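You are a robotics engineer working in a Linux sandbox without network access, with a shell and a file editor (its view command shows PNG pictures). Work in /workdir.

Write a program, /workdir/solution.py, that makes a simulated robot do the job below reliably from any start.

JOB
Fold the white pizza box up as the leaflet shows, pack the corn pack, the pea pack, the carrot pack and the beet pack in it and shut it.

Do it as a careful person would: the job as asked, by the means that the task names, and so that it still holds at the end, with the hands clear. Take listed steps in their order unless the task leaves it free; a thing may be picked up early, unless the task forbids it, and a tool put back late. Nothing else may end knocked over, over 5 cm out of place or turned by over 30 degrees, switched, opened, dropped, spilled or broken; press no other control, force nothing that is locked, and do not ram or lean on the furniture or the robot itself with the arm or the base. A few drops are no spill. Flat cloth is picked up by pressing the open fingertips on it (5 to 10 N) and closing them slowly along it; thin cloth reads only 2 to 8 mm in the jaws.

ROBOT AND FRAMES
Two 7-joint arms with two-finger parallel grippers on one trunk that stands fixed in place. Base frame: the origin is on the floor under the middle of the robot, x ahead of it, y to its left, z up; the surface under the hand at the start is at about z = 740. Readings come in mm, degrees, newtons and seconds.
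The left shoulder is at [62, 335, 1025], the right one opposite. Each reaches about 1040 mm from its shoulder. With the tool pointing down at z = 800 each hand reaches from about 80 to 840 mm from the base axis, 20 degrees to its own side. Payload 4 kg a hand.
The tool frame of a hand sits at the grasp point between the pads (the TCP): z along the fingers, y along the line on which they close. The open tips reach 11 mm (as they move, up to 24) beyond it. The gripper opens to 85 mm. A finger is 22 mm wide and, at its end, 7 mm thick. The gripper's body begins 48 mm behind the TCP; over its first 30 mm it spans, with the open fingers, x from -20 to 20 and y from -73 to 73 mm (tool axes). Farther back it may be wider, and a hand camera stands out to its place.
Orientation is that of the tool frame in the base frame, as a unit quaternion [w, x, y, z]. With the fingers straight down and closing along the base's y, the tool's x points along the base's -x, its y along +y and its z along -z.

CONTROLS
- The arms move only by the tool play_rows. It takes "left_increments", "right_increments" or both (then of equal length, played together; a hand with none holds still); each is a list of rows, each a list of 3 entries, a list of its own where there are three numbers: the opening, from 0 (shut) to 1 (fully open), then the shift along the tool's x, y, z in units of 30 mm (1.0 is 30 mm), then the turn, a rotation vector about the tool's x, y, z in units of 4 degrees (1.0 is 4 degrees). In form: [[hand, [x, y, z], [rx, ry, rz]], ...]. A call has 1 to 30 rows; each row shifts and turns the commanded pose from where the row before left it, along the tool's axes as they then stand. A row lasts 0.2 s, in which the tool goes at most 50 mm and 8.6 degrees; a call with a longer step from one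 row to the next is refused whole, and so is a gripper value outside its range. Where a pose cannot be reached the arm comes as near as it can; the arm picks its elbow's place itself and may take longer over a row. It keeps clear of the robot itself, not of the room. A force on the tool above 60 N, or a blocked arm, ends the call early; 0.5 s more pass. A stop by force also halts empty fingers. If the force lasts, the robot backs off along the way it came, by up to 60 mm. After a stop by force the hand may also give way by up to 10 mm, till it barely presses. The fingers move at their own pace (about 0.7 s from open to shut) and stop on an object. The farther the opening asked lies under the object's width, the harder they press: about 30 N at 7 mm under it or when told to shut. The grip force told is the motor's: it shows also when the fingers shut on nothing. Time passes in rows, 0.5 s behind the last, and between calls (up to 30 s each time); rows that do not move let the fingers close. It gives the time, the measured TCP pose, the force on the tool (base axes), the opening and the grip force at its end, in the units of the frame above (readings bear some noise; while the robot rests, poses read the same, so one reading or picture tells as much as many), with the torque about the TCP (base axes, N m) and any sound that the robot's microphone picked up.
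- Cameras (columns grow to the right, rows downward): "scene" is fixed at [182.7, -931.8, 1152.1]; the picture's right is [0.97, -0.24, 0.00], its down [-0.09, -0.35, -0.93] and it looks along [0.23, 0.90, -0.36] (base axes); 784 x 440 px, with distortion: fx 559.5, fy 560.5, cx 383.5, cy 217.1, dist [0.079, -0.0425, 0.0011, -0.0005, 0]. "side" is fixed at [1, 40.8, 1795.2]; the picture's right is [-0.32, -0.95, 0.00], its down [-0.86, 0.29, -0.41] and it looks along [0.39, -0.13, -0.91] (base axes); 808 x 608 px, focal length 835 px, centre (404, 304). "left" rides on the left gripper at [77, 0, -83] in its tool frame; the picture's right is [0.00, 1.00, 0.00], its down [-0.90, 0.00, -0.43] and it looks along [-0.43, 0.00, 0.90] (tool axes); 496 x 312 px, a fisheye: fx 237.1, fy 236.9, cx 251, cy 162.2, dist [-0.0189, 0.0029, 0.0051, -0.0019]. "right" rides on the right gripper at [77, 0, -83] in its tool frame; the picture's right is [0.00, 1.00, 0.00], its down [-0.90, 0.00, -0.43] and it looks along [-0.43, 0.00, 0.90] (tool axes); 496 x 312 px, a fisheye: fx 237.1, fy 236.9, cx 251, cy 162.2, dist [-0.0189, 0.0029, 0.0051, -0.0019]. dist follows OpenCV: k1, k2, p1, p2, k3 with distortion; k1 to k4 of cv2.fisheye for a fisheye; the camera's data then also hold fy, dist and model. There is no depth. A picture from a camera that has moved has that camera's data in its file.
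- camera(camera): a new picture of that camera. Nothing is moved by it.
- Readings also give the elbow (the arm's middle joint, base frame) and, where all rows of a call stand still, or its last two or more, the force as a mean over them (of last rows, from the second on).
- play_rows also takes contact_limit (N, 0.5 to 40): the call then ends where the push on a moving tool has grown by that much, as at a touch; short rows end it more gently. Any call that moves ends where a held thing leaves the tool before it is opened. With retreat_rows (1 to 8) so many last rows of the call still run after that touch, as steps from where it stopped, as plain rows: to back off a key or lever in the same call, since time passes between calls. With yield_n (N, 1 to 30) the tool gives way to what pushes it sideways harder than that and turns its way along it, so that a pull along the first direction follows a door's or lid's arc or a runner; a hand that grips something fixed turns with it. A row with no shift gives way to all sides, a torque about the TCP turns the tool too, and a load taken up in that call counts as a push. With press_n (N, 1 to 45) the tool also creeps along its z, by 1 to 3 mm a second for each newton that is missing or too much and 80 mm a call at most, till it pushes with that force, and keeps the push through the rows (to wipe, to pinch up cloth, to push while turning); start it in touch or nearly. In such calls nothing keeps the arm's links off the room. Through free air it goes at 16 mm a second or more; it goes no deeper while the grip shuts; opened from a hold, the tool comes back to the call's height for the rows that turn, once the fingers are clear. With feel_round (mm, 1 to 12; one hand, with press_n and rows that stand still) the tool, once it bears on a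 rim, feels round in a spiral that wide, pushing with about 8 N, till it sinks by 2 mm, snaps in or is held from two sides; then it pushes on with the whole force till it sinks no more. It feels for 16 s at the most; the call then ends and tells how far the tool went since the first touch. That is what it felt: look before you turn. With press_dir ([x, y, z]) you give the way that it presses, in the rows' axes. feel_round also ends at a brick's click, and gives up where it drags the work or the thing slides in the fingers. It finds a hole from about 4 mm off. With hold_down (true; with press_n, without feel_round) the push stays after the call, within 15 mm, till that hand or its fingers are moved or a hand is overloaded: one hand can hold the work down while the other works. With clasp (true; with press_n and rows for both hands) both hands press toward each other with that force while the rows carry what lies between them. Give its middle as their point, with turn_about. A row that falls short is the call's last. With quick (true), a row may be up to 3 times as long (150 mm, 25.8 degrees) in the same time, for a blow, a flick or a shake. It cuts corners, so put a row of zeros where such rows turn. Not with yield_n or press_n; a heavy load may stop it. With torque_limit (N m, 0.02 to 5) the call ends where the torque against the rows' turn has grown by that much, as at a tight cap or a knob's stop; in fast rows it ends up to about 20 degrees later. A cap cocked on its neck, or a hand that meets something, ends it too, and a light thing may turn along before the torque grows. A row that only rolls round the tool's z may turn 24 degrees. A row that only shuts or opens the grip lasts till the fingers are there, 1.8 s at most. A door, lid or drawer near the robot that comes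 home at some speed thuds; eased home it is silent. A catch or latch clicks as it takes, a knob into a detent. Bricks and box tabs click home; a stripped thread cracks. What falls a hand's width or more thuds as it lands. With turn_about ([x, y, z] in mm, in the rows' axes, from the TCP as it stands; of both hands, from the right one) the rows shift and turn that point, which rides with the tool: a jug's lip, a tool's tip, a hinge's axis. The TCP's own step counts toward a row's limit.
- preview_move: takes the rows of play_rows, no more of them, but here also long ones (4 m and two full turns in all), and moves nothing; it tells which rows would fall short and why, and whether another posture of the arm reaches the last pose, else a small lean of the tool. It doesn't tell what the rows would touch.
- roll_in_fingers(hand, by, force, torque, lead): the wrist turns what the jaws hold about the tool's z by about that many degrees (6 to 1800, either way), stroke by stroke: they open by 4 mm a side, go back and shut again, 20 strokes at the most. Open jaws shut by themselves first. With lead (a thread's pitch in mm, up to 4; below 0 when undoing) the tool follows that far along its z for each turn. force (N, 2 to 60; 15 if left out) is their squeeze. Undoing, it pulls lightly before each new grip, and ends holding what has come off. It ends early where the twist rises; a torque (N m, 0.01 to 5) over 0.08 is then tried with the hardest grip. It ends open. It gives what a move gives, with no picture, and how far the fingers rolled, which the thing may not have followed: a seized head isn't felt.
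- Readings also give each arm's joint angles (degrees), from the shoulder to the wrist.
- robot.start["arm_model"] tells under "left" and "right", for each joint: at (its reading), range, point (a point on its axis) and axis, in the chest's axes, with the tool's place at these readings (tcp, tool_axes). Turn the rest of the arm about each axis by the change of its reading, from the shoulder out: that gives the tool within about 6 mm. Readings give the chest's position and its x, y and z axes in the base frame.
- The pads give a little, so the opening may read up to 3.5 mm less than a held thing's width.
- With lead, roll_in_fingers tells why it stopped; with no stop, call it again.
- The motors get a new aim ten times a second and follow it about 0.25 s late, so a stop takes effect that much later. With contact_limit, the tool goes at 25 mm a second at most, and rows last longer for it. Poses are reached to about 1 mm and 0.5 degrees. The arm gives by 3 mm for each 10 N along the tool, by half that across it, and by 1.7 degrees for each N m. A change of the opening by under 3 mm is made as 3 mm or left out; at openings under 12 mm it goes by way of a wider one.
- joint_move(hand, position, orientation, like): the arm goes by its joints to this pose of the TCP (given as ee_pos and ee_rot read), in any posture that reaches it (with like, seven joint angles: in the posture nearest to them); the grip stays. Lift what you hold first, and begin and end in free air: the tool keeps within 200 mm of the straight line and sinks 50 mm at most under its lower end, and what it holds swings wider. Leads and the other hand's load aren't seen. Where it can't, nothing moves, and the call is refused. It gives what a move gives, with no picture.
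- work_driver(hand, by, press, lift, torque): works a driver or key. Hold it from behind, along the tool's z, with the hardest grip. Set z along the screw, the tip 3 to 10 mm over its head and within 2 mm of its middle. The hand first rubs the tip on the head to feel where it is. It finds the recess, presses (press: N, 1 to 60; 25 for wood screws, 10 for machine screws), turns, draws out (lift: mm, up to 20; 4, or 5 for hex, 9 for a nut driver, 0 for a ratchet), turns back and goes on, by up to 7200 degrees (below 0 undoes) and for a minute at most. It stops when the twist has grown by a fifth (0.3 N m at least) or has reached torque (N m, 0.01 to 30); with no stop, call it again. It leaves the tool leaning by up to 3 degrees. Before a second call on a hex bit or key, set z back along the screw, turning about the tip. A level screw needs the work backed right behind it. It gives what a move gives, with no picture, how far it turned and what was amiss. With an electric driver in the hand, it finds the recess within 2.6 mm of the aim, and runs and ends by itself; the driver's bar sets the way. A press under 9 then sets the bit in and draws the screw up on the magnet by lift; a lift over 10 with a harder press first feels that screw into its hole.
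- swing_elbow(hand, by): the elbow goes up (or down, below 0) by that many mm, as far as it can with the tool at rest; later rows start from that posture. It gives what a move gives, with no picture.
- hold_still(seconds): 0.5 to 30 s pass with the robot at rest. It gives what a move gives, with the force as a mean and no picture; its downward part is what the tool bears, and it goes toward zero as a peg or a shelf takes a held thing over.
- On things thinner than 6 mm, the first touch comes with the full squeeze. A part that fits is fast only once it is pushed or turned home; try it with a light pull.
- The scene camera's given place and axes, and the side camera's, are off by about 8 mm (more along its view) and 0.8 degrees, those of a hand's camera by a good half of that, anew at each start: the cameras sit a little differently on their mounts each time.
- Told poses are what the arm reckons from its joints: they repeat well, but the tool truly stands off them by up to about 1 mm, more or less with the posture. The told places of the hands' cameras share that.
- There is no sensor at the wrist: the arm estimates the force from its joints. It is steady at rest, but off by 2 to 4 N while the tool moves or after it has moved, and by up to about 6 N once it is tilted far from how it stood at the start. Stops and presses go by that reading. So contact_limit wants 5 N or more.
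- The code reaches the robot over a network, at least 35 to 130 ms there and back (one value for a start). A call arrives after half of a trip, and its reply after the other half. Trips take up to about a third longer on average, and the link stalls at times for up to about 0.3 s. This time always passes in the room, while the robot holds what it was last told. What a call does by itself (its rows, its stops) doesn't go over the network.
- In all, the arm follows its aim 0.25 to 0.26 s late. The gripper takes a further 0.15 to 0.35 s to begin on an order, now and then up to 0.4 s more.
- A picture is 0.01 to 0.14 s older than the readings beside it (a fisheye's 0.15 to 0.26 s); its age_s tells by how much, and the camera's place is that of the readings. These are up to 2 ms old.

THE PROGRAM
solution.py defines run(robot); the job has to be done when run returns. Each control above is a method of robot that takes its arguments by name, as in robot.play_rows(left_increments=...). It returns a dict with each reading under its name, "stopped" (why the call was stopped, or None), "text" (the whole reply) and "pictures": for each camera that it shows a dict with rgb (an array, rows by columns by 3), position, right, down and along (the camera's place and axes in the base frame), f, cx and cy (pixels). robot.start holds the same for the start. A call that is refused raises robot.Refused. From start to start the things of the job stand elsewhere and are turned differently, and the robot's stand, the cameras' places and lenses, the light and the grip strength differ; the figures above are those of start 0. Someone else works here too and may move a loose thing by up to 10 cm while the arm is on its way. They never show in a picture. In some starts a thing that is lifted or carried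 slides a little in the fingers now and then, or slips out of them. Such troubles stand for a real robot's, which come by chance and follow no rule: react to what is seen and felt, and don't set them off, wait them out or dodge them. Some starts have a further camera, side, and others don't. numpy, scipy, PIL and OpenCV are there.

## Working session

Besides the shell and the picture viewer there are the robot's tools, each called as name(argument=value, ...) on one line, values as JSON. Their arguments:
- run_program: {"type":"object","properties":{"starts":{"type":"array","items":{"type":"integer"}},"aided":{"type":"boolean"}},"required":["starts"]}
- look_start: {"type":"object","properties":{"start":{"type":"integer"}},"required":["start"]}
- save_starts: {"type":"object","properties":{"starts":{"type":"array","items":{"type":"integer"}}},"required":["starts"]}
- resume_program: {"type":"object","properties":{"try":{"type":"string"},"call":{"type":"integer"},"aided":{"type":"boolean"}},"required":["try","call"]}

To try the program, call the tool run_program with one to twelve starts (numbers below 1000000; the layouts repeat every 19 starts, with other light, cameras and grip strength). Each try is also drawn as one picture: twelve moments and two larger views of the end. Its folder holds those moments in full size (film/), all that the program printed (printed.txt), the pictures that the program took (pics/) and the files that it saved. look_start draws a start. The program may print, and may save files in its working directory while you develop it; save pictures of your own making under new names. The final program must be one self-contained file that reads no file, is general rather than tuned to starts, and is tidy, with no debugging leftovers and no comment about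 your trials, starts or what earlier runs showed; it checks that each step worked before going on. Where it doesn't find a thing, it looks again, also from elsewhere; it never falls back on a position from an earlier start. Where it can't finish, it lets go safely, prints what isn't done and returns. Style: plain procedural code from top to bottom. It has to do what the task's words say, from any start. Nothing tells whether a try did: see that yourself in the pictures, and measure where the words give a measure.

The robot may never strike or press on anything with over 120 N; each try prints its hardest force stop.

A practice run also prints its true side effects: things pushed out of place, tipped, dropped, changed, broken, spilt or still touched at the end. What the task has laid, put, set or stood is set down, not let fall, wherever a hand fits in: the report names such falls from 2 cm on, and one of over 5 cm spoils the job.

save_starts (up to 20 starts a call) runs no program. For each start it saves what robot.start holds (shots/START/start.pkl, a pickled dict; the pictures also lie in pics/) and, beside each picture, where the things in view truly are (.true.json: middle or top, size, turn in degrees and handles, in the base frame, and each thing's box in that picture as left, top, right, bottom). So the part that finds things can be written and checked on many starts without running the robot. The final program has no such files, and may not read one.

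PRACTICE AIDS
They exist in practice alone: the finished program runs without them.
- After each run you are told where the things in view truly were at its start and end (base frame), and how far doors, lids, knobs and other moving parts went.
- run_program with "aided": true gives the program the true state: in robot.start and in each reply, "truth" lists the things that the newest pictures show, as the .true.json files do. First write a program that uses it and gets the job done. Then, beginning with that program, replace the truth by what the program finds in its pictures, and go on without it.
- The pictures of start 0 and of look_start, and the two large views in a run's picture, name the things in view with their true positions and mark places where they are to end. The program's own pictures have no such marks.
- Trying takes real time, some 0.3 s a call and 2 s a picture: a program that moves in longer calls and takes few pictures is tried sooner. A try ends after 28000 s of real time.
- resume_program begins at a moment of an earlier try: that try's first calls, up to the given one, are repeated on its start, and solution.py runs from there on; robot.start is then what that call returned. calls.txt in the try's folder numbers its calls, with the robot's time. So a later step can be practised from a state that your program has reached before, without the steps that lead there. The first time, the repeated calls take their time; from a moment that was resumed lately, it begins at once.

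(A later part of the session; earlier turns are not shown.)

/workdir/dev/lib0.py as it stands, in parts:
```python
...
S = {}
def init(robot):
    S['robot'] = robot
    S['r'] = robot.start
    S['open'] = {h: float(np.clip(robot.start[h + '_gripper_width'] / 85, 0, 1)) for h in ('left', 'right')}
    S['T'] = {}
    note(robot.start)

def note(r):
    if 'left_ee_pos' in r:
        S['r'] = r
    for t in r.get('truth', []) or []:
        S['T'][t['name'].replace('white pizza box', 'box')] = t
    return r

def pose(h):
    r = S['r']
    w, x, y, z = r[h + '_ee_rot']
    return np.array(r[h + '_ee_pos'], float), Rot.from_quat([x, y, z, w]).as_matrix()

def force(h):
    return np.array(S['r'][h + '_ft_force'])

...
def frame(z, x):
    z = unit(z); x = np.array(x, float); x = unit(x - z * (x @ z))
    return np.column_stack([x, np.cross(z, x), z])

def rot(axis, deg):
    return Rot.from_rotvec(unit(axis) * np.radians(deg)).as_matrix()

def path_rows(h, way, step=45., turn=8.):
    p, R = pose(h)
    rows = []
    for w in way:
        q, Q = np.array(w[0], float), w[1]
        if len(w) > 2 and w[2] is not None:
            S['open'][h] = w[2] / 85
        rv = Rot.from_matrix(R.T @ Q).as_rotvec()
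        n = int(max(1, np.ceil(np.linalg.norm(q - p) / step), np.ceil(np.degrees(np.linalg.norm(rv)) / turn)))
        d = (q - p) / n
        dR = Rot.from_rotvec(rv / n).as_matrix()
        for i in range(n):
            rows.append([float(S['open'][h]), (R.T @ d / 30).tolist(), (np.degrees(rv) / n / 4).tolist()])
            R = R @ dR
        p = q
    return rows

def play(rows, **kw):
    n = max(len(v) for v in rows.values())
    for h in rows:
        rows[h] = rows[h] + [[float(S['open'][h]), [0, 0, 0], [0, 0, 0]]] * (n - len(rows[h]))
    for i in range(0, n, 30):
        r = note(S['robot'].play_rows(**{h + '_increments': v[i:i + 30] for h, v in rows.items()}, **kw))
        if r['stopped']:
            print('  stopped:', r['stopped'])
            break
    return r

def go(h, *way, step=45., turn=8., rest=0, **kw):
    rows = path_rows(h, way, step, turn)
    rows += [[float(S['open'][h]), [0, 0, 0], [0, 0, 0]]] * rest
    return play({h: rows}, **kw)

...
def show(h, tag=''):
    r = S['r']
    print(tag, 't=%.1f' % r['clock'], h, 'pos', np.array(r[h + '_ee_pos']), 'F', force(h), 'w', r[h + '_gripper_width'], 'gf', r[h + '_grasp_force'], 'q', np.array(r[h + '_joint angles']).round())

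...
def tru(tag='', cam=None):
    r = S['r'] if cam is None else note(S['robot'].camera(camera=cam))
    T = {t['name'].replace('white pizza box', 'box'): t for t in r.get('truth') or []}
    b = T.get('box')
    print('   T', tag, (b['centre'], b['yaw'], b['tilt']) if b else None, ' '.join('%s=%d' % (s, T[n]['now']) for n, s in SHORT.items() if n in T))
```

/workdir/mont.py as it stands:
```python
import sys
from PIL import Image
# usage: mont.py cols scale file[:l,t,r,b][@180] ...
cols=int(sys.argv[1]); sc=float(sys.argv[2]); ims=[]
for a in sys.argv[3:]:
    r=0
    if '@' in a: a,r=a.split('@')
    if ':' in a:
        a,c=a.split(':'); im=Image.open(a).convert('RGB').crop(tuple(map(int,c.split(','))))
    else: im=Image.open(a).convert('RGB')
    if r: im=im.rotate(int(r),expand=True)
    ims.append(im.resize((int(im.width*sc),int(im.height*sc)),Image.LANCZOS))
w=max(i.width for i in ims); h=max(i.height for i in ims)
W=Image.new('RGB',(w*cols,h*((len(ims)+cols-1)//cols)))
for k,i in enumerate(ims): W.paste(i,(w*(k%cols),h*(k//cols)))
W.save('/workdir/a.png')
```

run_program(starts=[0], aided=true)

```text
start 0: the program ran to its end; ended at 41 s after 21 calls; force stops 0; side effects: sampler is still touched; picture: runs/003_start0/film.png
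truly, at the start (base frame, mm): white pizza box middle [387.0, -125.0, 741.0], turned -173.0 degrees; corn pack middle [336.0, 221.0, 753.0], turned -88.0 degrees; white pizza box inside top [387.0, -127.0, 743.0], turned -173.0 degrees; pea pack middle [334.0, 143.0, 753.0], turned -93.0 degrees; carrot pack middle [432.0, 219.0, 753.0], turned -95.0 degrees; beet pack middle [430.0, 141.0, 753.0], turned -89.0 degrees; white pizza box left side middle [493.0, -112.0, 741.0], turned to -0.0 degrees (shut 90.0, open 0.0); white pizza box left front ear middle [478.0, 0.0, 741.0], turned to -0.0 degrees (shut 90.0, open 0.0); white pizza box front wall middle [373.0, -14.0, 741.0], turned to -0.0 degrees (shut 90.0, open 0.0); white pizza box wall top middle [369.0, 14.0, 741.0], turned to -0.0 degrees (shut 90.0, open 0.0); box folding leaflet middle [701.0, -128.0, 873.0], turned -91.0 degrees; white pizza box left back ear middle [507.0, -222.0, 741.0], turned to 0.0 degrees (shut 90.0, open 0.0); white pizza box back wall middle [401.0, -236.0, 741.0], turned to -0.0 degrees (shut 90.0, open 0.0); white pizza box inner wall middle [365.0, 42.0, 741.0], turned to 0.0 degrees (shut 90.0, open 0.0); white pizza box right side middle [281.0, -139.0, 741.0], turned to -0.0 degrees (shut 90.0, open 0.0); white pizza box right front ear middle [267.0, -27.0, 741.0], turned to -0.0 degrees (shut 90.0, open 0.0)
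truly, at the end (base frame, mm): white pizza box middle [388.0, -125.0, 742.0], turned -173.0 degrees; corn pack middle [336.0, 221.0, 753.0], turned -88.0 degrees; white pizza box inside top [388.0, -127.0, 743.0], turned -173.0 degrees; pea pack middle [334.0, 143.0, 753.0], turned -93.0 degrees; carrot pack middle [432.0, 219.0, 753.0], turned -95.0 degrees; beet pack middle [430.0, 141.0, 753.0], turned -89.0 degrees; white pizza box front wall middle [374.0, -14.0, 742.0], turned to 0.0 degrees (shut 90.0, open 0.0); white pizza box right side middle [282.0, -139.0, 742.0], turned to 0.0 degrees (shut 90.0, open 0.0); white pizza box wall top middle [370.0, 14.0, 742.0], turned to -0.0 degrees (shut 90.0, open 0.0); white pizza box right back ear middle [297.0, -249.0, 742.0], turned to 0.0 degrees (shut 90.0, open 0.0); white pizza box left front ear middle [479.0, 0.0, 742.0], turned to 0.0 degrees (shut 90.0, open 0.0); white pizza box inner wall middle [367.0, 41.0, 742.0], turned to -0.0 degrees (shut 90.0, open 0.0); white pizza box left side middle [494.0, -112.0, 742.0], turned to 0.0 degrees (shut 90.0, open 0.0); white pizza box right front ear middle [268.0, -27.0, 742.0], turned to 0.0 degrees (shut 90.0, open 0.0); white pizza box back wall middle [403.0, -236.0, 741.0], turned to -0.0 degrees (shut 90.0, open 0.0); white pizza box left back ear middle [508.0, -222.0, 742.0], turned to -0.0 degrees (shut 90.0, open 0.0)
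truly, parts that move: white pizza box left side turns from 90 (shut) to 0 (open) degrees: -0 at the start, -0 to -0 on the way, 0 at the end; white pizza box left front ear turns from 90 (shut) to 0 (open) degrees: -0 at the start, -0 to -0 on the way, 0 at the end; white pizza box front wall turns from 90 (shut) to 0 (open) degrees: -0 at the start, -0 to -0 on the way, 0 at the end; white pizza box wall top turns from 90 (shut) to 0 (open) degrees: -0 at the start, -0 to -0 on the way, -0 at the end; white pizza box left back ear turns from 90 (shut) to 0 (open) degrees: 0 at the start, 0 to 0 on the way, -0 at the end; white pizza box back wall turns from 90 (shut) to 0 (open) degrees: -0 at the start, -0 to -0 on the way, -0 at the end; white pizza box inner wall turns from 90 (shut) to 0 (open) degrees: 0 at the start, 0 to 0 on the way, -0 at the end; white pizza box right side turns from 90 (shut) to 0 (open) degrees: -0 at the start, -0 to -0 on the way, 0 at the end
-20. 145.  71.  12.  76.]
 t=16.5 right pos [ 243.  -182.5  763.7] F [1.9 0.  1.4] w 0.0 gf 24.0 q [ 23.  33. -20. 145.  71.  11.  76.]
 t=17.2 right pos [ 242.7 -183.8  764.8] F [2.6 0.  1.1] w 0.0 gf 24.4 q [ 23.  32. -21. 145.  70.  12.  76.]
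145 t=18.4 right pos [ 247.5 -181.8  765.3] F [ 0.8 -1.1  1.3] w 0.0 gf 24.1 q [ 20.  33. -24. 144.  67.  14.  80.]
   T  ([387.0, -125.0, 741.0], -173.0, 0) LS=0 RS=0 LF=0 RF=0 RB=0 FW=0 WT=0 IW=0 BW=0 RW=0
143 t=19.5 right pos [ 250.9 -182.   764.1] F [-0.5 -0.1  1.1] w 0.0 gf 24.9 q [ 20.  33. -23. 144.  68.  13.  80.]
   T  ([387.0, -125.0, 742.0], -173.0, 0) LS=0 RS=0 LF=0 RF=0 RB=0 FW=0 WT=0 IW=0 BW=0 RW=0
142 t=20.7 right pos [ 250.9 -182.   764.1] F [-0.6 -0.2  1. ] w 0.0 gf 24.0 q [ 20.  33. -23. 144.  68.  13.  80.]
   T  ([387.0, -125.0, 742.0], -173.0, 0) LS=0 RS=0 LF=0 RF=0 RB=0 FW=0 WT=0 IW=0 BW=0 RW=0
141 t=21.8 right pos [ 252.  -182.3  765.3] F [0.5 0.7 0.6] w 0.0 gf 24.1 q [ 19.  33. -24. 144.  67.  14.  81.]
   T  ([388.0, -125.0, 742.0], -173.0, 0) LS=0 RS=0 LF=0 RF=0 RB=0 FW=0 WT=0 IW=0 BW=0 RW=0
5 t=23.2 right pos [ 251.5 -182.   769. ] F [ 0.7  0.9 -0.7] w 0.0 gf 24.6 q [ 18.  33. -26. 144.  65.  15.  82.]
   T  ([388.0, -125.0, 742.0], -173.0, 0) LS=0 RS=0 LF=0 RF=0 RB=0 FW=0 WT=0 IW=0 BW=0 RW=0
10 t=24.5 right pos [ 253.6 -181.3  772.8] F [ 0.2 -0.1 -0.8] w 0.0 gf 24.4 q [ 16.  33. -29. 142.  62.  18.  86.]
   T  ([388.0, -125.0, 742.0], -173.0, 0) LS=0 RS=0 LF=0 RF=0 RB=0 FW=0 WT=0 IW=0 BW=0 RW=0
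20 t=26.1 right pos [ 254.9 -182.1  781.7] F [ 1.8 -1.6  0.8] w 0.0 gf 24.0 q [ 11.  32. -34. 142.  57.  20.  90.]
   T  ([388.0, -125.0, 742.0], -173.0, 0) LS=0 RS=0 LF=0 RF=0 RB=0 FW=0 WT=0 IW=0 BW=0 RW=0
30 t=27.6 right pos [ 257.9 -180.6  788.9] F [ 2.3 -1.4  0.8] w 0.0 gf 24.1 q [  9.  31. -36. 141.  55.  22.  93.]
   T  ([388.0, -125.0, 742.0], -173.0, 0) LS=0 RS=0 LF=0 RF=0 RB=0 FW=0 WT=0 IW=0 BW=0 RW=0
45 t=29.6 right pos [ 265.9 -180.7  798.9] F [ 0.7 -0.8  0.7] w 0.0 gf 24.4 q [  5.  30. -41. 140.  50.  25.  98.]
   T  ([388.0, -125.0, 742.0], -173.0, 0) LS=0 RS=0 LF=0 RF=0 RB=0 FW=0 WT=0 IW=0 BW=0 RW=0
   T  ([388.0, -125.0, 742.0], -173.0, 0) LS=0 RS=0 LF=0 RF=0 RB=0 FW=0 WT=0 IW=0 BW=0 RW=0
   T rel ([388.0, -125.0, 742.0], -173.0, 0) LS=0 RS=0 LF=0 RF=0 LB=0 RB=0 FW=0 WT=0 IW=0 BW=0
   T 10s ([388.0, -125.0, 742.0], -173.0, 0) LS=0 RS=0 LF=0 RF=0 LB=0 RB=0 FW=0 WT=0 IW=0 BW=0
 t=41.3 left pos [400.  -60.7 769.7] F [-0.8  1.1 -1.3] w 0.0 gf 20.0 q [ 52.  45.  22. 117. -96.  36. -46.]
```

```bash
cd /workdir/runs/003_start0; head -12 printed.txt; ls pics | grep png; python3 /workdir/mont.py 2 1.0 $(ls pics/*_scene.png | tail -3|head -2)
```

```text
 t=7.3 left pos [399.5 -61.  780. ] F [ 0.2  0.7 -1.3] w 0.0 gf 24.2 q [ 52.  43.  23. 117. -92.  36. -50.]
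  stopped: stopped in row 9 (left hand): the force on the tool changed by as much as was asked; the commanded pose now lies on the row's line, as far along as the tool got
 t=9.7 left pos [400.2 -60.4 769.7] F [-0.6  1.6 -0.5] w 0.0 gf 19.7 q [ 52.  45.  22. 117. -96.  36. -47.]
   T  ([387.0, -125.0, 742.0], -173.0, 0) LS=0 RS=0 LF=0 RF=0 LB=0 RB=0 FW=0 WT=0 IW=0 BW=0
 t=12.3 right pos [ 242.9 -182.4  773.8] F [ 0.7 -0.5 -0.5] w 0.0 gf 24.0 q [ 20.  31. -24. 144.  61.  14.  86.]
  stopped: stopped in row 13 (right hand): the force on the tool changed by as much as was asked; the commanded pose now lies on the row's line, as far along as the tool got
 t=15.3 right pos [ 242.8 -182.7  763.6] F [1.7 0.1 1.8] w 0.0 gf 24.4 q [ 23.  33. -20. 145.  71.  12.  76.]
 t=16.5 right pos [ 243.  -182.5  763.7] F [1.9 0.  1.4] w 0.0 gf 24.0 q [ 23.  33. -20. 145.  71.  11.  76.]
 t=17.2 right pos [ 242.7 -183.8  764.8] F [2.6 0.  1.1] w 0.0 gf 24.4 q [ 23.  32. -21. 145.  70.  12.  76.]
145 t=18.4 right pos [ 247.5 -181.8  765.3] F [ 0.8 -1.1  1.3] w 0.0 gf 24.1 q [ 20.  33. -24. 144.  67.  14.  80.]
   T  ([387.0, -125.0, 741.0], -173.0, 0) LS=0 RS=0 LF=0 RF=0 RB=0 FW=0 WT=0 IW=0 BW=0 RW=0
143 t=19.5 right pos [ 250.9 -182.   764.1] F [-0.5 -0.1  1.1] w 0.0 gf 24.9 q [ 20.  33. -23. 144.  68.  13.  80.]
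000_left.png
000_right.png
000_scene.png
000_side.png
005_scene.png
022_scene.png
026_scene.png
```

View /workdir/a.png

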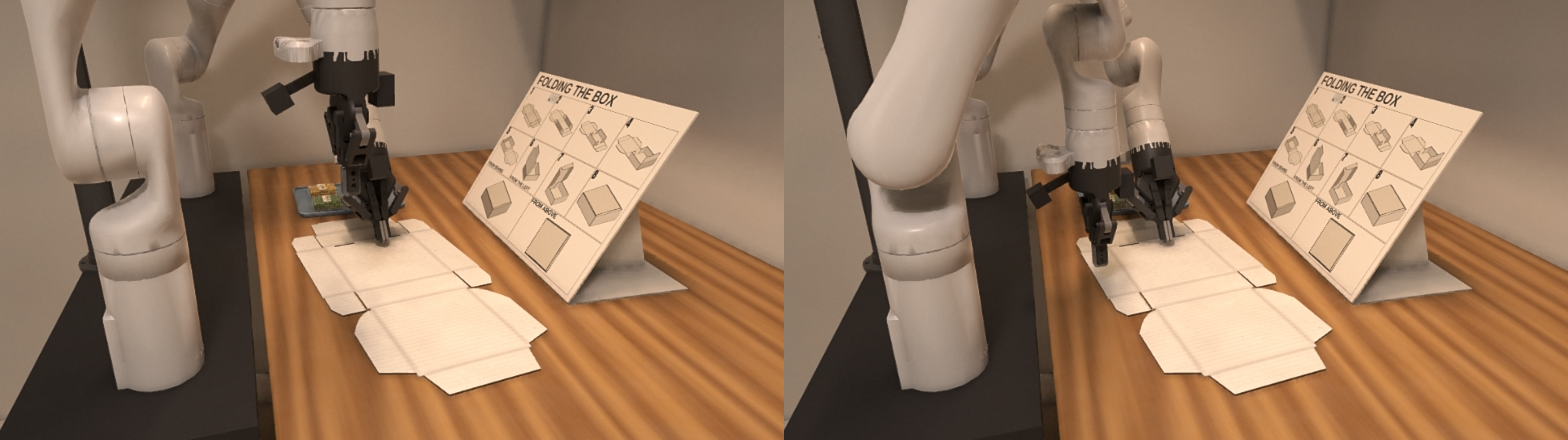

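```bash
cd /workdir/dev && python3 - <<'E'
s=open('lib0.py').read()
s=s.replace("    note(robot.start)\n","    note(robot.start)\n    S['cmd'] = {h: pose(h) for h in ('left', 'right')}\n")
s=s.replace("    p, R = pose(h)\n    rows = []","    p, R = S['cmd'][h]\n    rows = []")
s=s.replace("        p = q\n    return rows","        p = q\n    S['cmd'][h] = (p, R)\n    return rows")
s=s.replace("            print('  stopped:', r['stopped'])\n","            print('  stopped:', r['stopped'])\n            for h in rows: S['cmd'][h] = pose(h)\n")
s=s.replace("'pos', np.array(r[h + '_ee_pos']),","'pos', np.array(r[h + '_ee_pos']), 'err', pose(h)[0] - S['cmd'][h][0],")
open('lib0.py','w').write(s)
E
cat > e2.py <<'E'

def run(robot):
    init(robot)
    T = S['T']
    b = T['box']; bc = np.array(b['centre']); bc[2] = 740; B = rot([0,0,1], b['yaw'])
    U, V, Z = B.T
    P = lambda u, v, z: bc + B @ [u, v, z]
    go('right', ([350, -300, 950], frame(-Z, U), 0))
    print(robot.preview_move(right_increments=[[0,[0,0,0],[0,0,0]]]))
    print(robot.preview_move(right_increments=[[0,[7,0,0],[0,0,0]]]))
    RL = rot(U, 30) @ frame(-Z, -V)
    tip = lambda p, R: (p - 24 * R[:, 2], R)
    go('left', tip(P(-20, -50, 100), RL) + (0,), tip(P(-20, -50, 20), RL)); show('left')
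    go('left', tip(P(-20, -50, 8.5 - 4), RL), step=3); show('left'); tru('', 'scene')
    R = frame(-Z, U)
    go('right', tip(P(150, 40, 100), R), tip(P(150, 40, 10), R)); show('right')
    go('right', tip(P(150, 40, 0.5), R), step=3); show('right')
    for u in (143, 142, 141):
        go('right', tip(P(u, 40, 0.5), R), rest=2); show('right', u); tru()
    for a in (5, 10, 20, 30, 45):
        s, c = np.sin(np.radians(a)), np.cos(np.radians(a))
        go('right', tip(P(81.5 + 11 + 48.5 * c, 40, 0.5 + 48.5 * s), R), step=3, rest=2); show('right', a); tru()
    tru('', 'scene')
    go('right', tip(P(150, 40, 35), R), step=8); tru('rel')
    note(robot.hold_still(seconds=10)); tru('10s')
    go('right', tip(P(150, 40, 3), R), step=8); tru('rel')
    for u in (130, 115, 103, 95):
        go('right', tip(P(u, 40, 3), R), step=5, rest=2); show('right', u); tru()
        go('right', tip(P(150, 40, 3), R), step=10); tru('rel')
    show('left')
E
cat lib0.py e2.py > ../solution.py
```

```text
(no output)
```

run_program(starts=[14], aided=true)

```text
start 14: the program ran to its end; ended at 52 s after 28 calls; force stops 0; side effects: sampler is still touched; picture: runs/004_start14/film.png
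truly, at the start (base frame, mm): white pizza box middle [483.0, -72.0, 741.0], turned 180.0 degrees; corn pack middle [463.0, 331.0, 753.0], turned -167.0 degrees; white pizza box inside top [483.0, -74.0, 743.0], turned 180.0 degrees; pea pack middle [386.0, 318.0, 753.0], turned -172.0 degrees; carrot pack middle [478.0, 237.0, 753.0], turned -174.0 degrees; beet pack middle [401.0, 224.0, 753.0], turned -168.0 degrees; white pizza box left side middle [589.0, -72.0, 741.0], turned to -0.0 degrees (shut 90.0, open 0.0); white pizza box back wall middle [483.0, -184.0, 741.0], turned to -0.0 degrees (shut 90.0, open 0.0); white pizza box left back ear middle [589.0, -183.0, 741.0], turned to 0.0 degrees (shut 90.0, open 0.0); box folding leaflet middle [762.0, -56.0, 873.0], turned -107.0 degrees; white pizza box front wall middle [483.0, 40.0, 741.0], turned to -0.0 degrees (shut 90.0, open 0.0); white pizza box right side middle [376.0, -72.0, 741.0], turned to -0.0 degrees (shut 90.0, open 0.0); white pizza box left front ear middle [589.0, 40.0, 741.0], turned to -0.0 degrees (shut 90.0, open 0.0); white pizza box right back ear middle [376.0, -183.0, 741.0], turned to 0.0 degrees (shut 90.0, open 0.0); white pizza box wall top middle [483.0, 68.0, 741.0], turned to -0.0 degrees (shut 90.0, open 0.0); white pizza box lid middle [483.0, -290.0, 741.0], turned to 0.0 degrees (shut 90.0, open 0.0)
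truly, at the end (base frame, mm): white pizza box middle [497.0, -72.0, 741.0], turned -175.0 degrees; corn pack middle [463.0, 331.0, 753.0], turned -167.0 degrees; white pizza box inside top [498.0, -74.0, 743.0], turned -175.0 degrees; pea pack middle [386.0, 318.0, 753.0], turned -172.0 degrees; carrot pack middle [478.0, 237.0, 753.0], turned -174.0 degrees; beet pack middle [401.0, 224.0, 753.0], turned -168.0 degrees; white pizza box front wall middle [487.0, 39.0, 742.0], turned to 0.0 degrees (shut 90.0, open 0.0); white pizza box right side middle [391.0, -82.0, 741.0], turned to -0.0 degrees (shut 90.0, open 0.0); white pizza box wall top middle [484.0, 68.0, 742.0], turned to -0.0 degrees (shut 90.0, open 0.0); white pizza box left front ear middle [593.0, 50.0, 742.0], turned to 0.0 degrees (shut 90.0, open 0.0); white pizza box right back ear middle [402.0, -193.0, 742.0], turned to 0.1 degrees (shut 90.0, open 0.0); white pizza box inner wall middle [481.0, 95.0, 742.0], turned to -0.0 degrees (shut 90.0, open 0.0); white pizza box left side middle [604.0, -62.0, 742.0], turned to 0.0 degrees (shut 90.0, open 0.0); white pizza box right front ear middle [381.0, 30.0, 742.0], turned to 0.0 degrees (shut 90.0, open 0.0); white pizza box back wall middle [508.0, -183.0, 741.0], turned to -0.0 degrees (shut 90.0, open 0.0); white pizza box left back ear middle [614.0, -173.0, 742.0], turned to 0.3 degrees (shut 90.0, open 0.0)
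truly, parts that move: white pizza box left side turns from 90 (shut) to 0 (open) degrees: -0 at the start, -0 to -0 on the way, 0 at the end; white pizza box back wall turns from 90 (shut) to 0 (open) degrees: -0 at the start, -0 to -0 on the way, -0 at the end; white pizza box left back ear turns from 90 (shut) to 0 (open) degrees: 0 at the start, 0 to 0.3 on the way, 0.3 at the end; white pizza box front wall turns from 90 (shut) to 0 (open) degrees: -0 at the start, -0 to -0 on the way, 0 at the end; white pizza box right side turns from 90 (shut) to 0 (open) degrees: -0 at the start, -0 to 0.9 on the way, -0 at the end; white pizza box left front ear turns from 90 (shut) to 0 (open) degrees: -0 at the start, -0 to -0 on the way, 0 at the end; white pizza box right back ear turns from 90 (shut) to 0 (open) degrees: 0 at the start, 0 to 0.1 on the way, 0.1 at the end; white pizza box wall top turns from 90 (shut) to 0 (open) degrees: -0 at the start, -0 to -0 on the way, -0 at the end
RF=0 RB=0 FW=0 WT=0 IW=0 BW=0 RW=0
20 t=19.7 right pos [ 345.2 -112.3  780.4] err [ 0.3 -0.3 -0.7] F [-0.2 -0.3  0.2] w 0.0 gf 31.8 q [ 18.  37. -27. 122.  35.  29. 109.]
   T  ([485.0, -72.0, 741.0], -179.0, 0) LS=0 RS=0 LF=0 RF=0 RB=0 FW=0 WT=0 IW=0 BW=0 RW=0
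30 t=21.2 right pos [ 348.8 -111.4  788.1] err [ 0.3  0.6 -0.6] F [ 0.3  0.2 -0.7] w 0.0 gf 31.5 q [ 17.  36. -28. 121.  34.  30. 110.]
   T  ([485.0, -72.0, 741.0], -179.0, 0) LS=0 RS=0 LF=0 RF=0 RB=0 FW=0 WT=0 IW=0 BW=0 RW=0
45 t=23.2 right pos [ 356.1 -112.3  797.8] err [-0.1 -0.3 -1. ] F [-0.6 -0.9 -0.3] w 0.0 gf 31.6 q [ 15.  35. -30. 120.  32.  33. 112.]
   T  ([485.0, -72.0, 741.0], -179.0, 0) LS=0 RS=0 LF=0 RF=0 RB=0 FW=0 WT=0 IW=0 BW=0 RW=0
   T  ([485.0, -72.0, 741.0], -179.0, 0) LS=0 RS=0 LF=0 RF=0 RB=0 FW=0 WT=0 IW=0 BW=0 RW=0
   T rel ([485.0, -72.0, 741.0], -179.0, 0) LS=0 RS=0 LF=0 RF=0 LB=0 RB=0 FW=0 WT=0 IW=0 BW=0
   T 10s ([485.0, -72.0, 741.0], -179.0, 0) LS=0 RS=0 LF=0 RF=0 LB=0 RB=0 FW=0 WT=0 IW=0 BW=0
   T rel ([485.0, -72.0, 741.0], -179.0, 0) LS=0 RS=0 LF=0 RF=0 RB=0 FW=0 WT=0 IW=0 BW=0 RW=0
130 t=38.1 right pos [ 351.1 -112.7  765.9] err [-1.9 -0.7 -1.1] F [-4.4  0.  -0.4] w 0.0 gf 31.4 q [ 18.  39. -26. 121.  37.  28. 108.]
   T  ([492.0, -72.0, 741.0], -177.0, 0) LS=0 RS=0 LF=0 RF=0 RB=0 FW=0 WT=0 IW=0 BW=0 RW=0
   T rel ([492.0, -72.0, 741.0], -177.0, 0) LS=0 RS=0 LF=0 RF=0 LB=0 RB=0 FW=0 WT=0 IW=0 BW=0
115 t=41.4 right pos [ 368.2 -111.8  766.8] err [ 0.2  0.2 -0.2] F [ 1.6 -0.7  2.7] w 0.0 gf 33.1 q [ 16.  40. -27. 119.  37.  29. 109.]
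   T  ([498.0, -72.0, 741.0], -175.0, 0) LS=0 RS=0 LF=0 RF=0 LB=0 RB=0 FW=0 WT=0 IW=0 BW=0
   T rel ([497.0, -72.0, 741.0], -175.0, 0) LS=0 RS=0 LF=0 RF=0 LB=0 RB=0 FW=0 WT=0 IW=0 BW=0
103 t=45.8 right pos [ 379.9 -112.   766.9] err [-0.1 -0.  -0.1] F [ 1.4 -0.5 -0.5] w 0.0 gf 31.4 q [ 15.  41. -27. 117.  36.  30. 112.]
   T  ([497.0, -72.0, 741.0], -175.0, 0) LS=0 RS=0 LF=0 RF=0 RB=0 FW=0 WT=0 IW=0 BW=0 RW=0
   T rel ([497.0, -72.0, 741.0], -175.0, 0) LS=0 RS=0 LF=0 RF=0 LB=0 RB=0 FW=0 WT=0 IW=0 BW=0
95 t=50.5 right pos [ 387.7 -112.1  766.8] err [-0.3 -0.1 -0.2] F [-0.2  0.  -0.8] w 0.0 gf 32.6 q [ 15.  41. -27. 116.  35.  31. 113.]
   T  ([498.0, -72.0, 741.0], -174.0, 0) LS=0 RS=0 LF=0 RF=0 RB=0 FW=0 WT=0 IW=0 BW=0 RW=0
   T rel ([497.0, -72.0, 741.0], -175.0, 0) LS=0 RS=0 LF=0 RF=0 LB=0 RB=0 FW=0 WT=0 IW=0 BW=0
 t=52.2 left pos [506.5  -9.4 769.1] err [3.5 0.6 3.8] F [5.2 0.4 7.2] w 0.0 gf 33.1 q [ 12.  50. -16.  99. -38.  25. -78.]
```

```bash
cd /workdir/runs/; cat $(ls -d * | tail -1)/printed.txt | sed 's/ q \[.*//' | head -30
```

```text
{'stopped': None, 'text': 'every row is in reach', 'every row is in reach': '', 'truth': [{'name': 'white pizza box', 'centre': [483.0, -72.0, 741.0], 'size': [163.0, 173.0, 3.0], 'yaw': 180.0, 'tilt': 0, 'foot_top_z': [740.0, 743.0]}, {'name': 'corn pack', 'centre': [463.0, 331.0, 753.0], 'size': [47.0, 61.0, 18.0], 'yaw': -167.0, 'tilt': 0, 'foot_top_z': [744.0, 762.0]}, {'name': 'white pizza box inside', 'top': [483.0, -74.0, 743.0], 'size': [136.0, 136.0], 'yaw': 180.0}, {'name': 'pea pack', 'centre': [386.0, 318.0, 753.0], 'size': [47.0, 61.0, 18.0], 'yaw': -172.0, 'tilt': 0, 'foot_top_z': [744.0, 762.0]}, {'name': 'carrot pack', 'centre': [478.0, 237.0, 753.0], 'size': [47.0, 61.0, 18.0], 'yaw': -174.0, 'tilt': 0, 'foot_top_z':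 [744.0, 762.0]}, {'name': 'beet pack', 'centre': [401.0, 224.0, 753.0], 'size': [47.0, 61.0, 18.0], 'yaw': -168.0, 'tilt': 0, 'foot_top_z': [744.0, 762.0]}, {'name': 'white pizza box right lid wing', 'centre': [386.0, -294.0, 741.0], 'handles': [[372.0, -305.0, 741.0]], 'moves': 'turns', 'axis': [0.0, 1.0, 0.0], 'pivot': [406.0, -290.0, 741.0], 'now': 0.0, 'shut_open': [90.0, 0.0]}, {'name': 'white pizza box right back ear', 'centre': [376.0, -183.0, 741.0], 'handles': [[380.0, -205.0, 741.0]], 'moves': 'turns', 'axis': [-1.0, 0.0, 0.0], 'pivot': [375.0, -155.0, 741.0], 'now': 0.0, 'shut_open': [90.0, 0.0]}, {'name': 'white pizza box lid', 'centre': [483.0, -290.0, 741.0], 'moves': 'turns', 'axis': [-1.0, 0.0, 0.0], 'pivot': [483.0, -209.0, 741.0], 'now': 0.0, 'shut_open': [90.0, 0.0]}, {'name': 'white pizza box lid flap', 'centre': [483.0, -392.0, 741.0], 'handles': [[483.0, -406.0, 741.0]], 'moves': 'turns', 'axis': [-1.0, 0.0, 0.0], 'pivot': [483.0, -372.0, 741.0], 'now': 0.0, 'shut_open': [90.0, 0.0]}, {'name': 'white pizza box back wall', 'centre': [483.0, -184.0, 741.0], 'moves': 'turns', 'axis': [-1.0, 0.0, 0.0], 'pivot': [483.0, -159.0, 741.0], 'now': -0.0, 'shut_open': [90.0, 0.0]}, {'name': 'white pizza box left lid wing', 'centre': [579.0, -294.0, 741.0], 'handles': [[594.0, -305.0, 741.0]], 'moves': 'turns', 'axis': [0.0, -1.0, 0.0], 'pivot': [560.0, -290.0, 741.0], 'now': 0.0, 'shut_open': [90.0, 0.0]}, {'name': 'white pizza box right side', 'centre': [376.0, -72.0, 741.0], 'moves': 'turns', 'axis': [0.0, 1.0, 0.0], 'pivot': [401.0, -72.0, 741.0], 'now': -0.0, 'shut_open': [90.0, 0.0]}, {'name': 'white pizza box left back ear', 'centre': [589.0, -183.0, 741.0], 'handles': [[579.0, -205.0, 741.0]], 'moves': 'turns', 'axis': [-1.0, 0.0, 0.0], 'pivot': [590.0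, -155.0, 741.0], 'now': 0.0, 'shut_open': [90.0, 0.0]}, {'name': 'pack tray', 'centre': [432.0, 278.0, 745.0], 'size': [170.0, 220.0, 11.0], 'yaw': -170.0, 'tilt': 0, 'foot_top_z': [740.0, 751.0]}, {'name': 'white pizza box left side', 'centre': [589.0, -72.0, 741.0], 'moves': 'turns', 'axis': [0.0, -1.0, 0.0], 'pivot': [564.0, -72.0, 741.0], 'now': -0.0, 'shut_open': [90.0, 0.0]}], 'pictures': {}}
{'stopped': None, 'text': "right hand would fall short: row 1 (row 1: the arm would meet the robot's body; short by 68.0 mm and 0.0 degrees; no clear posture reaches the last pose from here; it does with the tool turned by [-30.0, 0.0, 0.0] degrees about the base axes)", 'right hand would fall short': "row 1 (row 1: the arm would meet the robot's body; short by 68.0 mm and 0.0 degrees; no clear posture reaches the last pose from here; it does with the tool turned by [-30.0, 0.0, 0.0] degrees about the base axes)", 'truth': [{'name': 'white pizza box', 'centre': [483.0, -72.0, 741.0], 'size': [163.0, 173.0, 3.0], 'yaw': 180.0, 'tilt': 0, 'foot_top_z': [740.0, 743.0]}, {'name': 'corn pack', 'centre': [463.0, 331.0, 753.0], 'size': [47.0, 61.0, 18.0], 'yaw': -167.0, 'tilt': 0, 'foot_top_z': [744.0, 762.0]}, {'name': 'white pizza box inside', 'top': [483.0, -74.0, 743.0], 'size': [136.0, 136.0], 'yaw': 180.0}, {'name': 'pea pack', 'centre': [386.0, 318.0, 753.0], 'size': [47.0, 61.0, 18.0], 'yaw': -172.0, 'tilt': 0, 'foot_top_z': [744.0, 762.0]}, {'name': 'carrot pack', 'centre': [478.0, 237.0, 753.0], 'size': [47.0, 61.0, 18.0], 'yaw': -174.0, 'tilt': 0, 'foot_top_z': [744.0, 762.0]}, {'name': 'beet pack', 'centre': [401.0, 224.0, 753.0], 'size': [47.0, 61.0, 18.0], 'yaw': -168.0, 'tilt': 0, 'foot_top_z': [744.0, 762.0]}, {'name': 'white pizza box right lid wing', 'centre': [386.0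, -294.0, 741.0], 'handles': [[372.0, -305.0, 741.0]], 'moves': 'turns', 'axis': [0.0, 1.0, 0.0], 'pivot': [406.0, -290.0, 741.0], 'now': 0.0, 'shut_open': [90.0, 0.0]}, {'name': 'white pizza box right back ear', 'centre': [376.0, -183.0, 741.0], 'handles': [[380.0, -205.0, 741.0]], 'moves': 'turns', 'axis': [-1.0, 0.0, 0.0], 'pivot': [375.0, -155.0, 741.0], 'now': 0.0, 'shut_open': [90.0, 0.0]}, {'name': 'white pizza box lid', 'centre': [483.0, -290.0, 741.0], 'moves': 'turns', 'axis': [-1.0, 0.0, 0.0], 'pivot': [483.0, -209.0, 741.0], 'now': 0.0, 'shut_open': [90.0, 0.0]}, {'name': 'white pizza box lid flap', 'centre': [483.0, -392.0, 741.0], 'handles': [[483.0, -406.0, 741.0]], 'moves': 'turns', 'axis': [-1.0, 0.0, 0.0], 'pivot': [483.0, -372.0, 741.0], 'now': 0.0, 'shut_open': [90.0, 0.0]}, {'name': 'white pizza box back wall', 'centre': [483.0, -184.0, 741.0], 'moves': 'turns', 'axis': [-1.0, 0.0, 0.0], 'pivot': [483.0, -159.0, 741.0], 'now': -0.0, 'shut_open': [90.0, 0.0]}, {'name': 'white pizza box left lid wing', 'centre': [579.0, -294.0, 741.0], 'handles': [[594.0, -305.0, 741.0]], 'moves': 'turns', 'axis': [0.0, -1.0, 0.0], 'pivot': [560.0, -290.0, 741.0], 'now': 0.0, 'shut_open': [90.0, 0.0]}, {'name': 'white pizza box right side', 'centre': [376.0, -72.0, 741.0], 'moves': 'turns', 'axis': [0.0, 1.0, 0.0], 'pivot': [401.0, -72.0, 741.0], 'now': -0.0, 'shut_open': [90.0, 0.0]}, {'name': 'white pizza box left back ear', 'centre': [589.0, -183.0, 741.0], 'handles': [[579.0, -205.0, 741.0]], 'moves': 'turns', 'axis': [-1.0, 0.0, 0.0], 'pivot': [590.0, -155.0, 741.0], 'now': 0.0, 'shut_open': [90.0, 0.0]}, {'name': 'pack tray', 'centre': [432.0, 278.0, 745.0], 'size': [170.0, 220.0, 11.0], 'yaw': -170.0, 'tilt': 0, 'foot_top_z': [740.0, 751.0]}, {'name': 'white pizza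 box left side', 'centre': [589.0, -72.0, 741.0], 'moves': 'turns', 'axis': [0.0, -1.0, 0.0], 'pivot': [564.0, -72.0, 741.0], 'now': -0.0, 'shut_open': [90.0, 0.0]}], 'pictures': {}}
 t=5.2 left pos [503.1 -10.4 780.4] err [ 0.1 -0.4 -0.4] F [ 2.  -1.8  2.4] w 0.0 gf 33.4
 t=7.0 left pos [503.4  -9.8 769.2] err [0.4 0.2 3.9] F [2.1 2.9 9.8] w 0.0 gf 33.3
   T  ([483.0, -72.0, 741.0], 180.0, 0) LS=0 RS=0 LF=0 RF=0 LB=0 FW=0 WT=0 IW=0 BW=0 RW=0
 t=9.8 right pos [ 333.7 -112.2  773.6] err [ 0.7 -0.2 -0.4] F [ 0.6  0.3 -0.2] w 0.0 gf 31.0
 t=11.2 right pos [ 333.9 -112.1  764. ] err [ 0.9 -0.1 -0.5] F [-0.2  1.4  0.6] w 0.0 gf 31.9
143 t=12.3 right pos [ 340.6 -112.1  764.1] err [ 0.6 -0.1 -0.4] F [-2.1 -1.   0.6] w 0.0 gf 32.7
   T  ([483.0, -72.0, 741.0], -180.0, 0) LS=0 RS=0 LF=0 RF=0 RB=0 FW=0 WT=0 IW=0 BW=0 RW=0
142 t=13.5 right pos [ 341.1 -112.2  764.2] err [ 0.1 -0.2 -0.3] F [-4.  -2.  -0.3] w 0.0 gf 33.1
   T  ([484.0, -72.0, 741.0], -180.0, 0) LS=0 RS=0 LF=0 RF=0 RB=0 FW=0 WT=0 IW=0 BW=0 RW=0
141 t=14.6 right pos [ 342.5 -112.2  764.4] err [ 0.5 -0.2 -0.1] F [-3.5 -1.3  0.4] w 0.0 gf 32.3
   T  ([485.0, -72.0, 741.0], -180.0, 0) LS=0 RS=0 LF=0 RF=0 RB=0 FW=0 WT=0 IW=0 BW=0 RW=0
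5 t=16.7 right pos [ 343.  -112.   768.4] err [ 0.8 -0.  -0.3] F [-0.8  0.1 -1.2] w 0.0 gf 31.5
   T  ([485.0, -72.0, 741.0], -179.0, 0) LS=0 RS=0 LF=0 RF=0 RB=0 FW=0 WT=0 IW=0 BW=0 RW=0
10 t=18.1 right pos [ 342.9 -111.8  772.2] err [ 0.2  0.2 -0.7] F [-0.3 -0.9 -0.4] w 0.0 gf 31.8
   T  ([485.0, -72.0, 741.0], -179.0, 0) LS=0 RS=0 LF=0 RF=0 RB=0 FW=0 WT=0 IW=0 BW=0 RW=0
20 t=19.7 right pos [ 345.2 -112.3  780.4] err [ 0.3 -0.3 -0.7] F [-0.2 -0.3  0.2] w 0.0 gf 31.8
   T  ([485.0, -72.0, 741.0], -179.0, 0) LS=0 RS=0 LF=0 RF=0 RB=0 FW=0 WT=0 IW=0 BW=0 RW=0
30 t=21.2 right pos [ 348.8 -111.4  788.1] err [ 0.3  0.6 -0.6] F [ 0.3  0.2 -0.7] w 0.0 gf 31.5
   T  ([485.0, -72.0, 741.0], -179.0, 0) LS=0 RS=0 LF=0 RF=0 RB=0 FW=0 WT=0 IW=0 BW=0 RW=0
45 t=23.2 right pos [ 356.1 -112.3  797.8] err [-0.1 -0.3 -1. ] F [-0.6 -0.9 -0.3] w 0.0 gf 31.6
   T  ([485.0, -72.0, 741.0], -179.0, 0) LS=0 RS=0 LF=0 RF=0 RB=0 FW=0 WT=0 IW=0 BW=0 RW=0
   T  ([485.0, -72.0, 741.0], -179.0, 0) LS=0 RS=0 LF=0 RF=0 RB=0 FW=0 WT=0 IW=0 BW=0 RW=0
   T rel ([485.0, -72.0, 741.0], -179.0, 0) LS=0 RS=0 LF=0 RF=0 LB=0 RB=0 FW=0 WT=0 IW=0 BW=0
   T 10s ([485.0, -72.0, 741.0], -179.0, 0) LS=0 RS=0 LF=0 RF=0 LB=0 RB=0 FW=0 WT=0 IW=0 BW=0
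   T rel ([485.0, -72.0, 741.0], -179.0, 0) LS=0 RS=0 LF=0 RF=0 RB=0 FW=0 WT=0 IW=0 BW=0 RW=0
130 t=38.1 right pos [ 351.1 -112.7  765.9] err [-1.9 -0.7 -1.1] F [-4.4  0.  -0.4] w 0.0 gf 31.4
   T  ([492.0, -72.0, 741.0], -177.0, 0) LS=0 RS=0 LF=0 RF=0 RB=0 FW=0 WT=0 IW=0 BW=0 RW=0
   T rel ([492.0, -72.0, 741.0], -177.0, 0) LS=0 RS=0 LF=0 RF=0 LB=0 RB=0 FW=0 WT=0 IW=0 BW=0
```

```bash
cd /workdir/dev && cat >> lib0.py <<'E'

import builtins
def print(*a):
    with open('log.txt', 'a') as f:
        builtins.print(*a, file=f)

def reach(w):
    return float(np.interp(w, [0, 10, 20, 30, 40, 50, 60, 70, 85], [23.8, 23.7, 23.3, 22.5, 21.4, 19.8, 17.8, 15.3, 10.8]))

def boxframe():
    b = S['T']['box']; bc = np.array(b['centre']); bc[2] = 740; B = rot([0, 0, 1], b['yaw'])
    return (lambda u, v, z: bc + B @ [u, v, z]), B[:, 0], B[:, 1], B[:, 2]
E
cat > /workdir/lg <<'E'
#!/bin/bash
cd /workdir/runs; cat $(ls -d * | tail -${1:-1} | head -1)/log.txt | cut -c1-260
E
chmod +x /workdir/lg
cat > e2.py <<'E'

def run(robot):
    init(robot)
    P, U, V, Z = boxframe()
    go('right', ([350, -300, 950], frame(-Z, U), 0))
    RL = rot(U, 20) @ frame(-Z, -V)
    tip = lambda p, R, o=(0, 0, 24): (p - R @ o, R)
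    go('left', tip(P(-30, -20, 100), RL) + (0,), tip(P(-30, -20, 20), RL))
    go('left', tip(P(-30, -20, 7 - 10), RL), step=3); show('left'); tru('', 'side')
    for name, R, w, o in (('xface', frame(-Z, U), 0, (-11, 0, 24)),
                       ('pad', rot(V, 5) @ frame(-Z, V), 50, (0, 25, reach(50))),
                       ('back', frame(-Z, V), 0, (0, -7, 24))):
      for pre in (1.5, 3):
        P, U, V, Z = boxframe()
        print(name, pre)
        go('right', tip(P(150, 20, 60), R, o) + (w,), tip(P(140, 20, 10), R, o))
        go('right', tip(P(140, 20, 1), R, o), tip(P(131.5 - pre, 20, 1), R, o), step=3); show('right')
        for a in (2, 5, 10, 20):
            s, c = np.sin(np.radians(a)), np.cos(np.radians(a))
            go('right', tip(P(81.5 + (50 - pre) * c, 20, 1 + (50 - pre) * s), R, o), step=3, rest=2)
            print('   ', a, force('right'), S['T']['box right side']['now'], S['T']['box']['centre'], S['T']['box']['tilt'])
        go('right', tip(P(150, 20, 20), R, o), step=8); tru('rel')
        if S['T']['box right side']['now'] > 1:
            Rv = frame(-Z, V)
            go('right', tip(P(150, 20, 40), Rv) + (0,), tip(P(122, 20, 40), Rv), tip(P(122, 20, 3), Rv), tip(P(122, 20, 40), Rv), step=10); tru('flat')
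    show('left')
E
cat lib0.py e2.py > ../solution.py
```

```text
(no output)
```

run_program(starts=[14], aided=true)

```text
start 14: the program ran to its end; ended at 81 s after 48 calls; force stops 0; side effects: sampler is still touched; picture: runs/005_start14/film.png
truly, at the start (base frame, mm): white pizza box middle [483.0, -72.0, 741.0], turned 180.0 degrees; corn pack middle [463.0, 331.0, 753.0], turned -167.0 degrees; white pizza box inside top [483.0, -74.0, 743.0], turned 180.0 degrees; pea pack middle [386.0, 318.0, 753.0], turned -172.0 degrees; carrot pack middle [478.0, 237.0, 753.0], turned -174.0 degrees; beet pack middle [401.0, 224.0, 753.0], turned -168.0 degrees; white pizza box left side middle [589.0, -72.0, 741.0], turned to -0.0 degrees (shut 90.0, open 0.0); white pizza box back wall middle [483.0, -184.0, 741.0], turned to -0.0 degrees (shut 90.0, open 0.0); white pizza box left back ear middle [589.0, -183.0, 741.0], turned to 0.0 degrees (shut 90.0, open 0.0); box folding leaflet middle [762.0, -56.0, 873.0], turned -107.0 degrees; white pizza box front wall middle [483.0, 40.0, 741.0], turned to -0.0 degrees (shut 90.0, open 0.0); white pizza box right side middle [376.0, -72.0, 741.0], turned to -0.0 degrees (shut 90.0, open 0.0); white pizza box left front ear middle [589.0, 40.0, 741.0], turned to -0.0 degrees (shut 90.0, open 0.0); white pizza box right back ear middle [376.0, -183.0, 741.0], turned to 0.0 degrees (shut 90.0, open 0.0); white pizza box wall top middle [483.0, 68.0, 741.0], turned to -0.0 degrees (shut 90.0, open 0.0); white pizza box lid middle [483.0, -290.0, 741.0], turned to 0.0 degrees (shut 90.0, open 0.0)
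truly, at the end (base frame, mm): white pizza box middle [486.0, -74.0, 741.0], turned -180.0 degrees; corn pack middle [463.0, 331.0, 753.0], turned -167.0 degrees; white pizza box inside top [486.0, -75.0, 743.0], turned -180.0 degrees; pea pack middle [386.0, 318.0, 753.0], turned -172.0 degrees; carrot pack middle [478.0, 237.0, 753.0], turned -174.0 degrees; beet pack middle [401.0, 224.0, 753.0], turned -168.0 degrees; white pizza box right side middle [379.0, -74.0, 741.0], turned to -0.0 degrees (shut 90.0, open 0.0); white pizza box left side middle [592.0, -73.0, 742.0], turned to 0.0 degrees (shut 90.0, open 0.0); white pizza box front wall middle [485.0, 38.0, 742.0], turned to 0.0 degrees (shut 90.0, open 0.0); white pizza box right back ear middle [380.0, -185.0, 742.0], turned to 0.0 degrees (shut 90.0, open 0.0); white pizza box left front ear middle [591.0, 39.0, 742.0], turned to 0.0 degrees (shut 90.0, open 0.0); white pizza box wall top middle [485.0, 67.0, 742.0], turned to -0.0 degrees (shut 90.0, open 0.0); white pizza box inner wall middle [485.0, 94.0, 742.0], turned to -0.0 degrees (shut 90.0, open 0.0); white pizza box back wall middle [486.0, -185.0, 741.0], turned to 0.0 degrees (shut 90.0, open 0.0); white pizza box right front ear middle [378.0, 38.0, 742.0], turned to 0.0 degrees (shut 90.0, open 0.0); white pizza box left back ear middle [593.0, -184.0, 742.0], turned to 0.0 degrees (shut 90.0, open 0.0)
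truly, parts that move: white pizza box left side turns from 90 (shut) to 0 (open) degrees: -0 at the start, -0 to -0 on the way, 0 at the end; white pizza box back wall turns from 90 (shut) to 0 (open) degrees: -0 at the start, -0 to -0 on the way, 0 at the end; white pizza box left back ear turns from 90 (shut) to 0 (open) degrees: 0 at the start, 0 to 0 on the way, 0 at the end; white pizza box front wall turns from 90 (shut) to 0 (open) degrees: -0 at the start, -0 to -0 on the way, 0 at the end; white pizza box right side turns from 90 (shut) to 0 (open) degrees: -0 at the start, -0 to 6.6 on the way, -0 at the end; white pizza box left front ear turns from 90 (shut) to 0 (open) degrees: -0 at the start, -0 to -0 on the way, 0 at the end; white pizza box right back ear turns from 90 (shut) to 0 (open) degrees: 0 at the start, 0 to 0 on the way, 0 at the end; white pizza box wall top turns from 90 (shut) to 0 (open) degrees: -0 at the start, -0 to -0 on the way, -0 at the end
```

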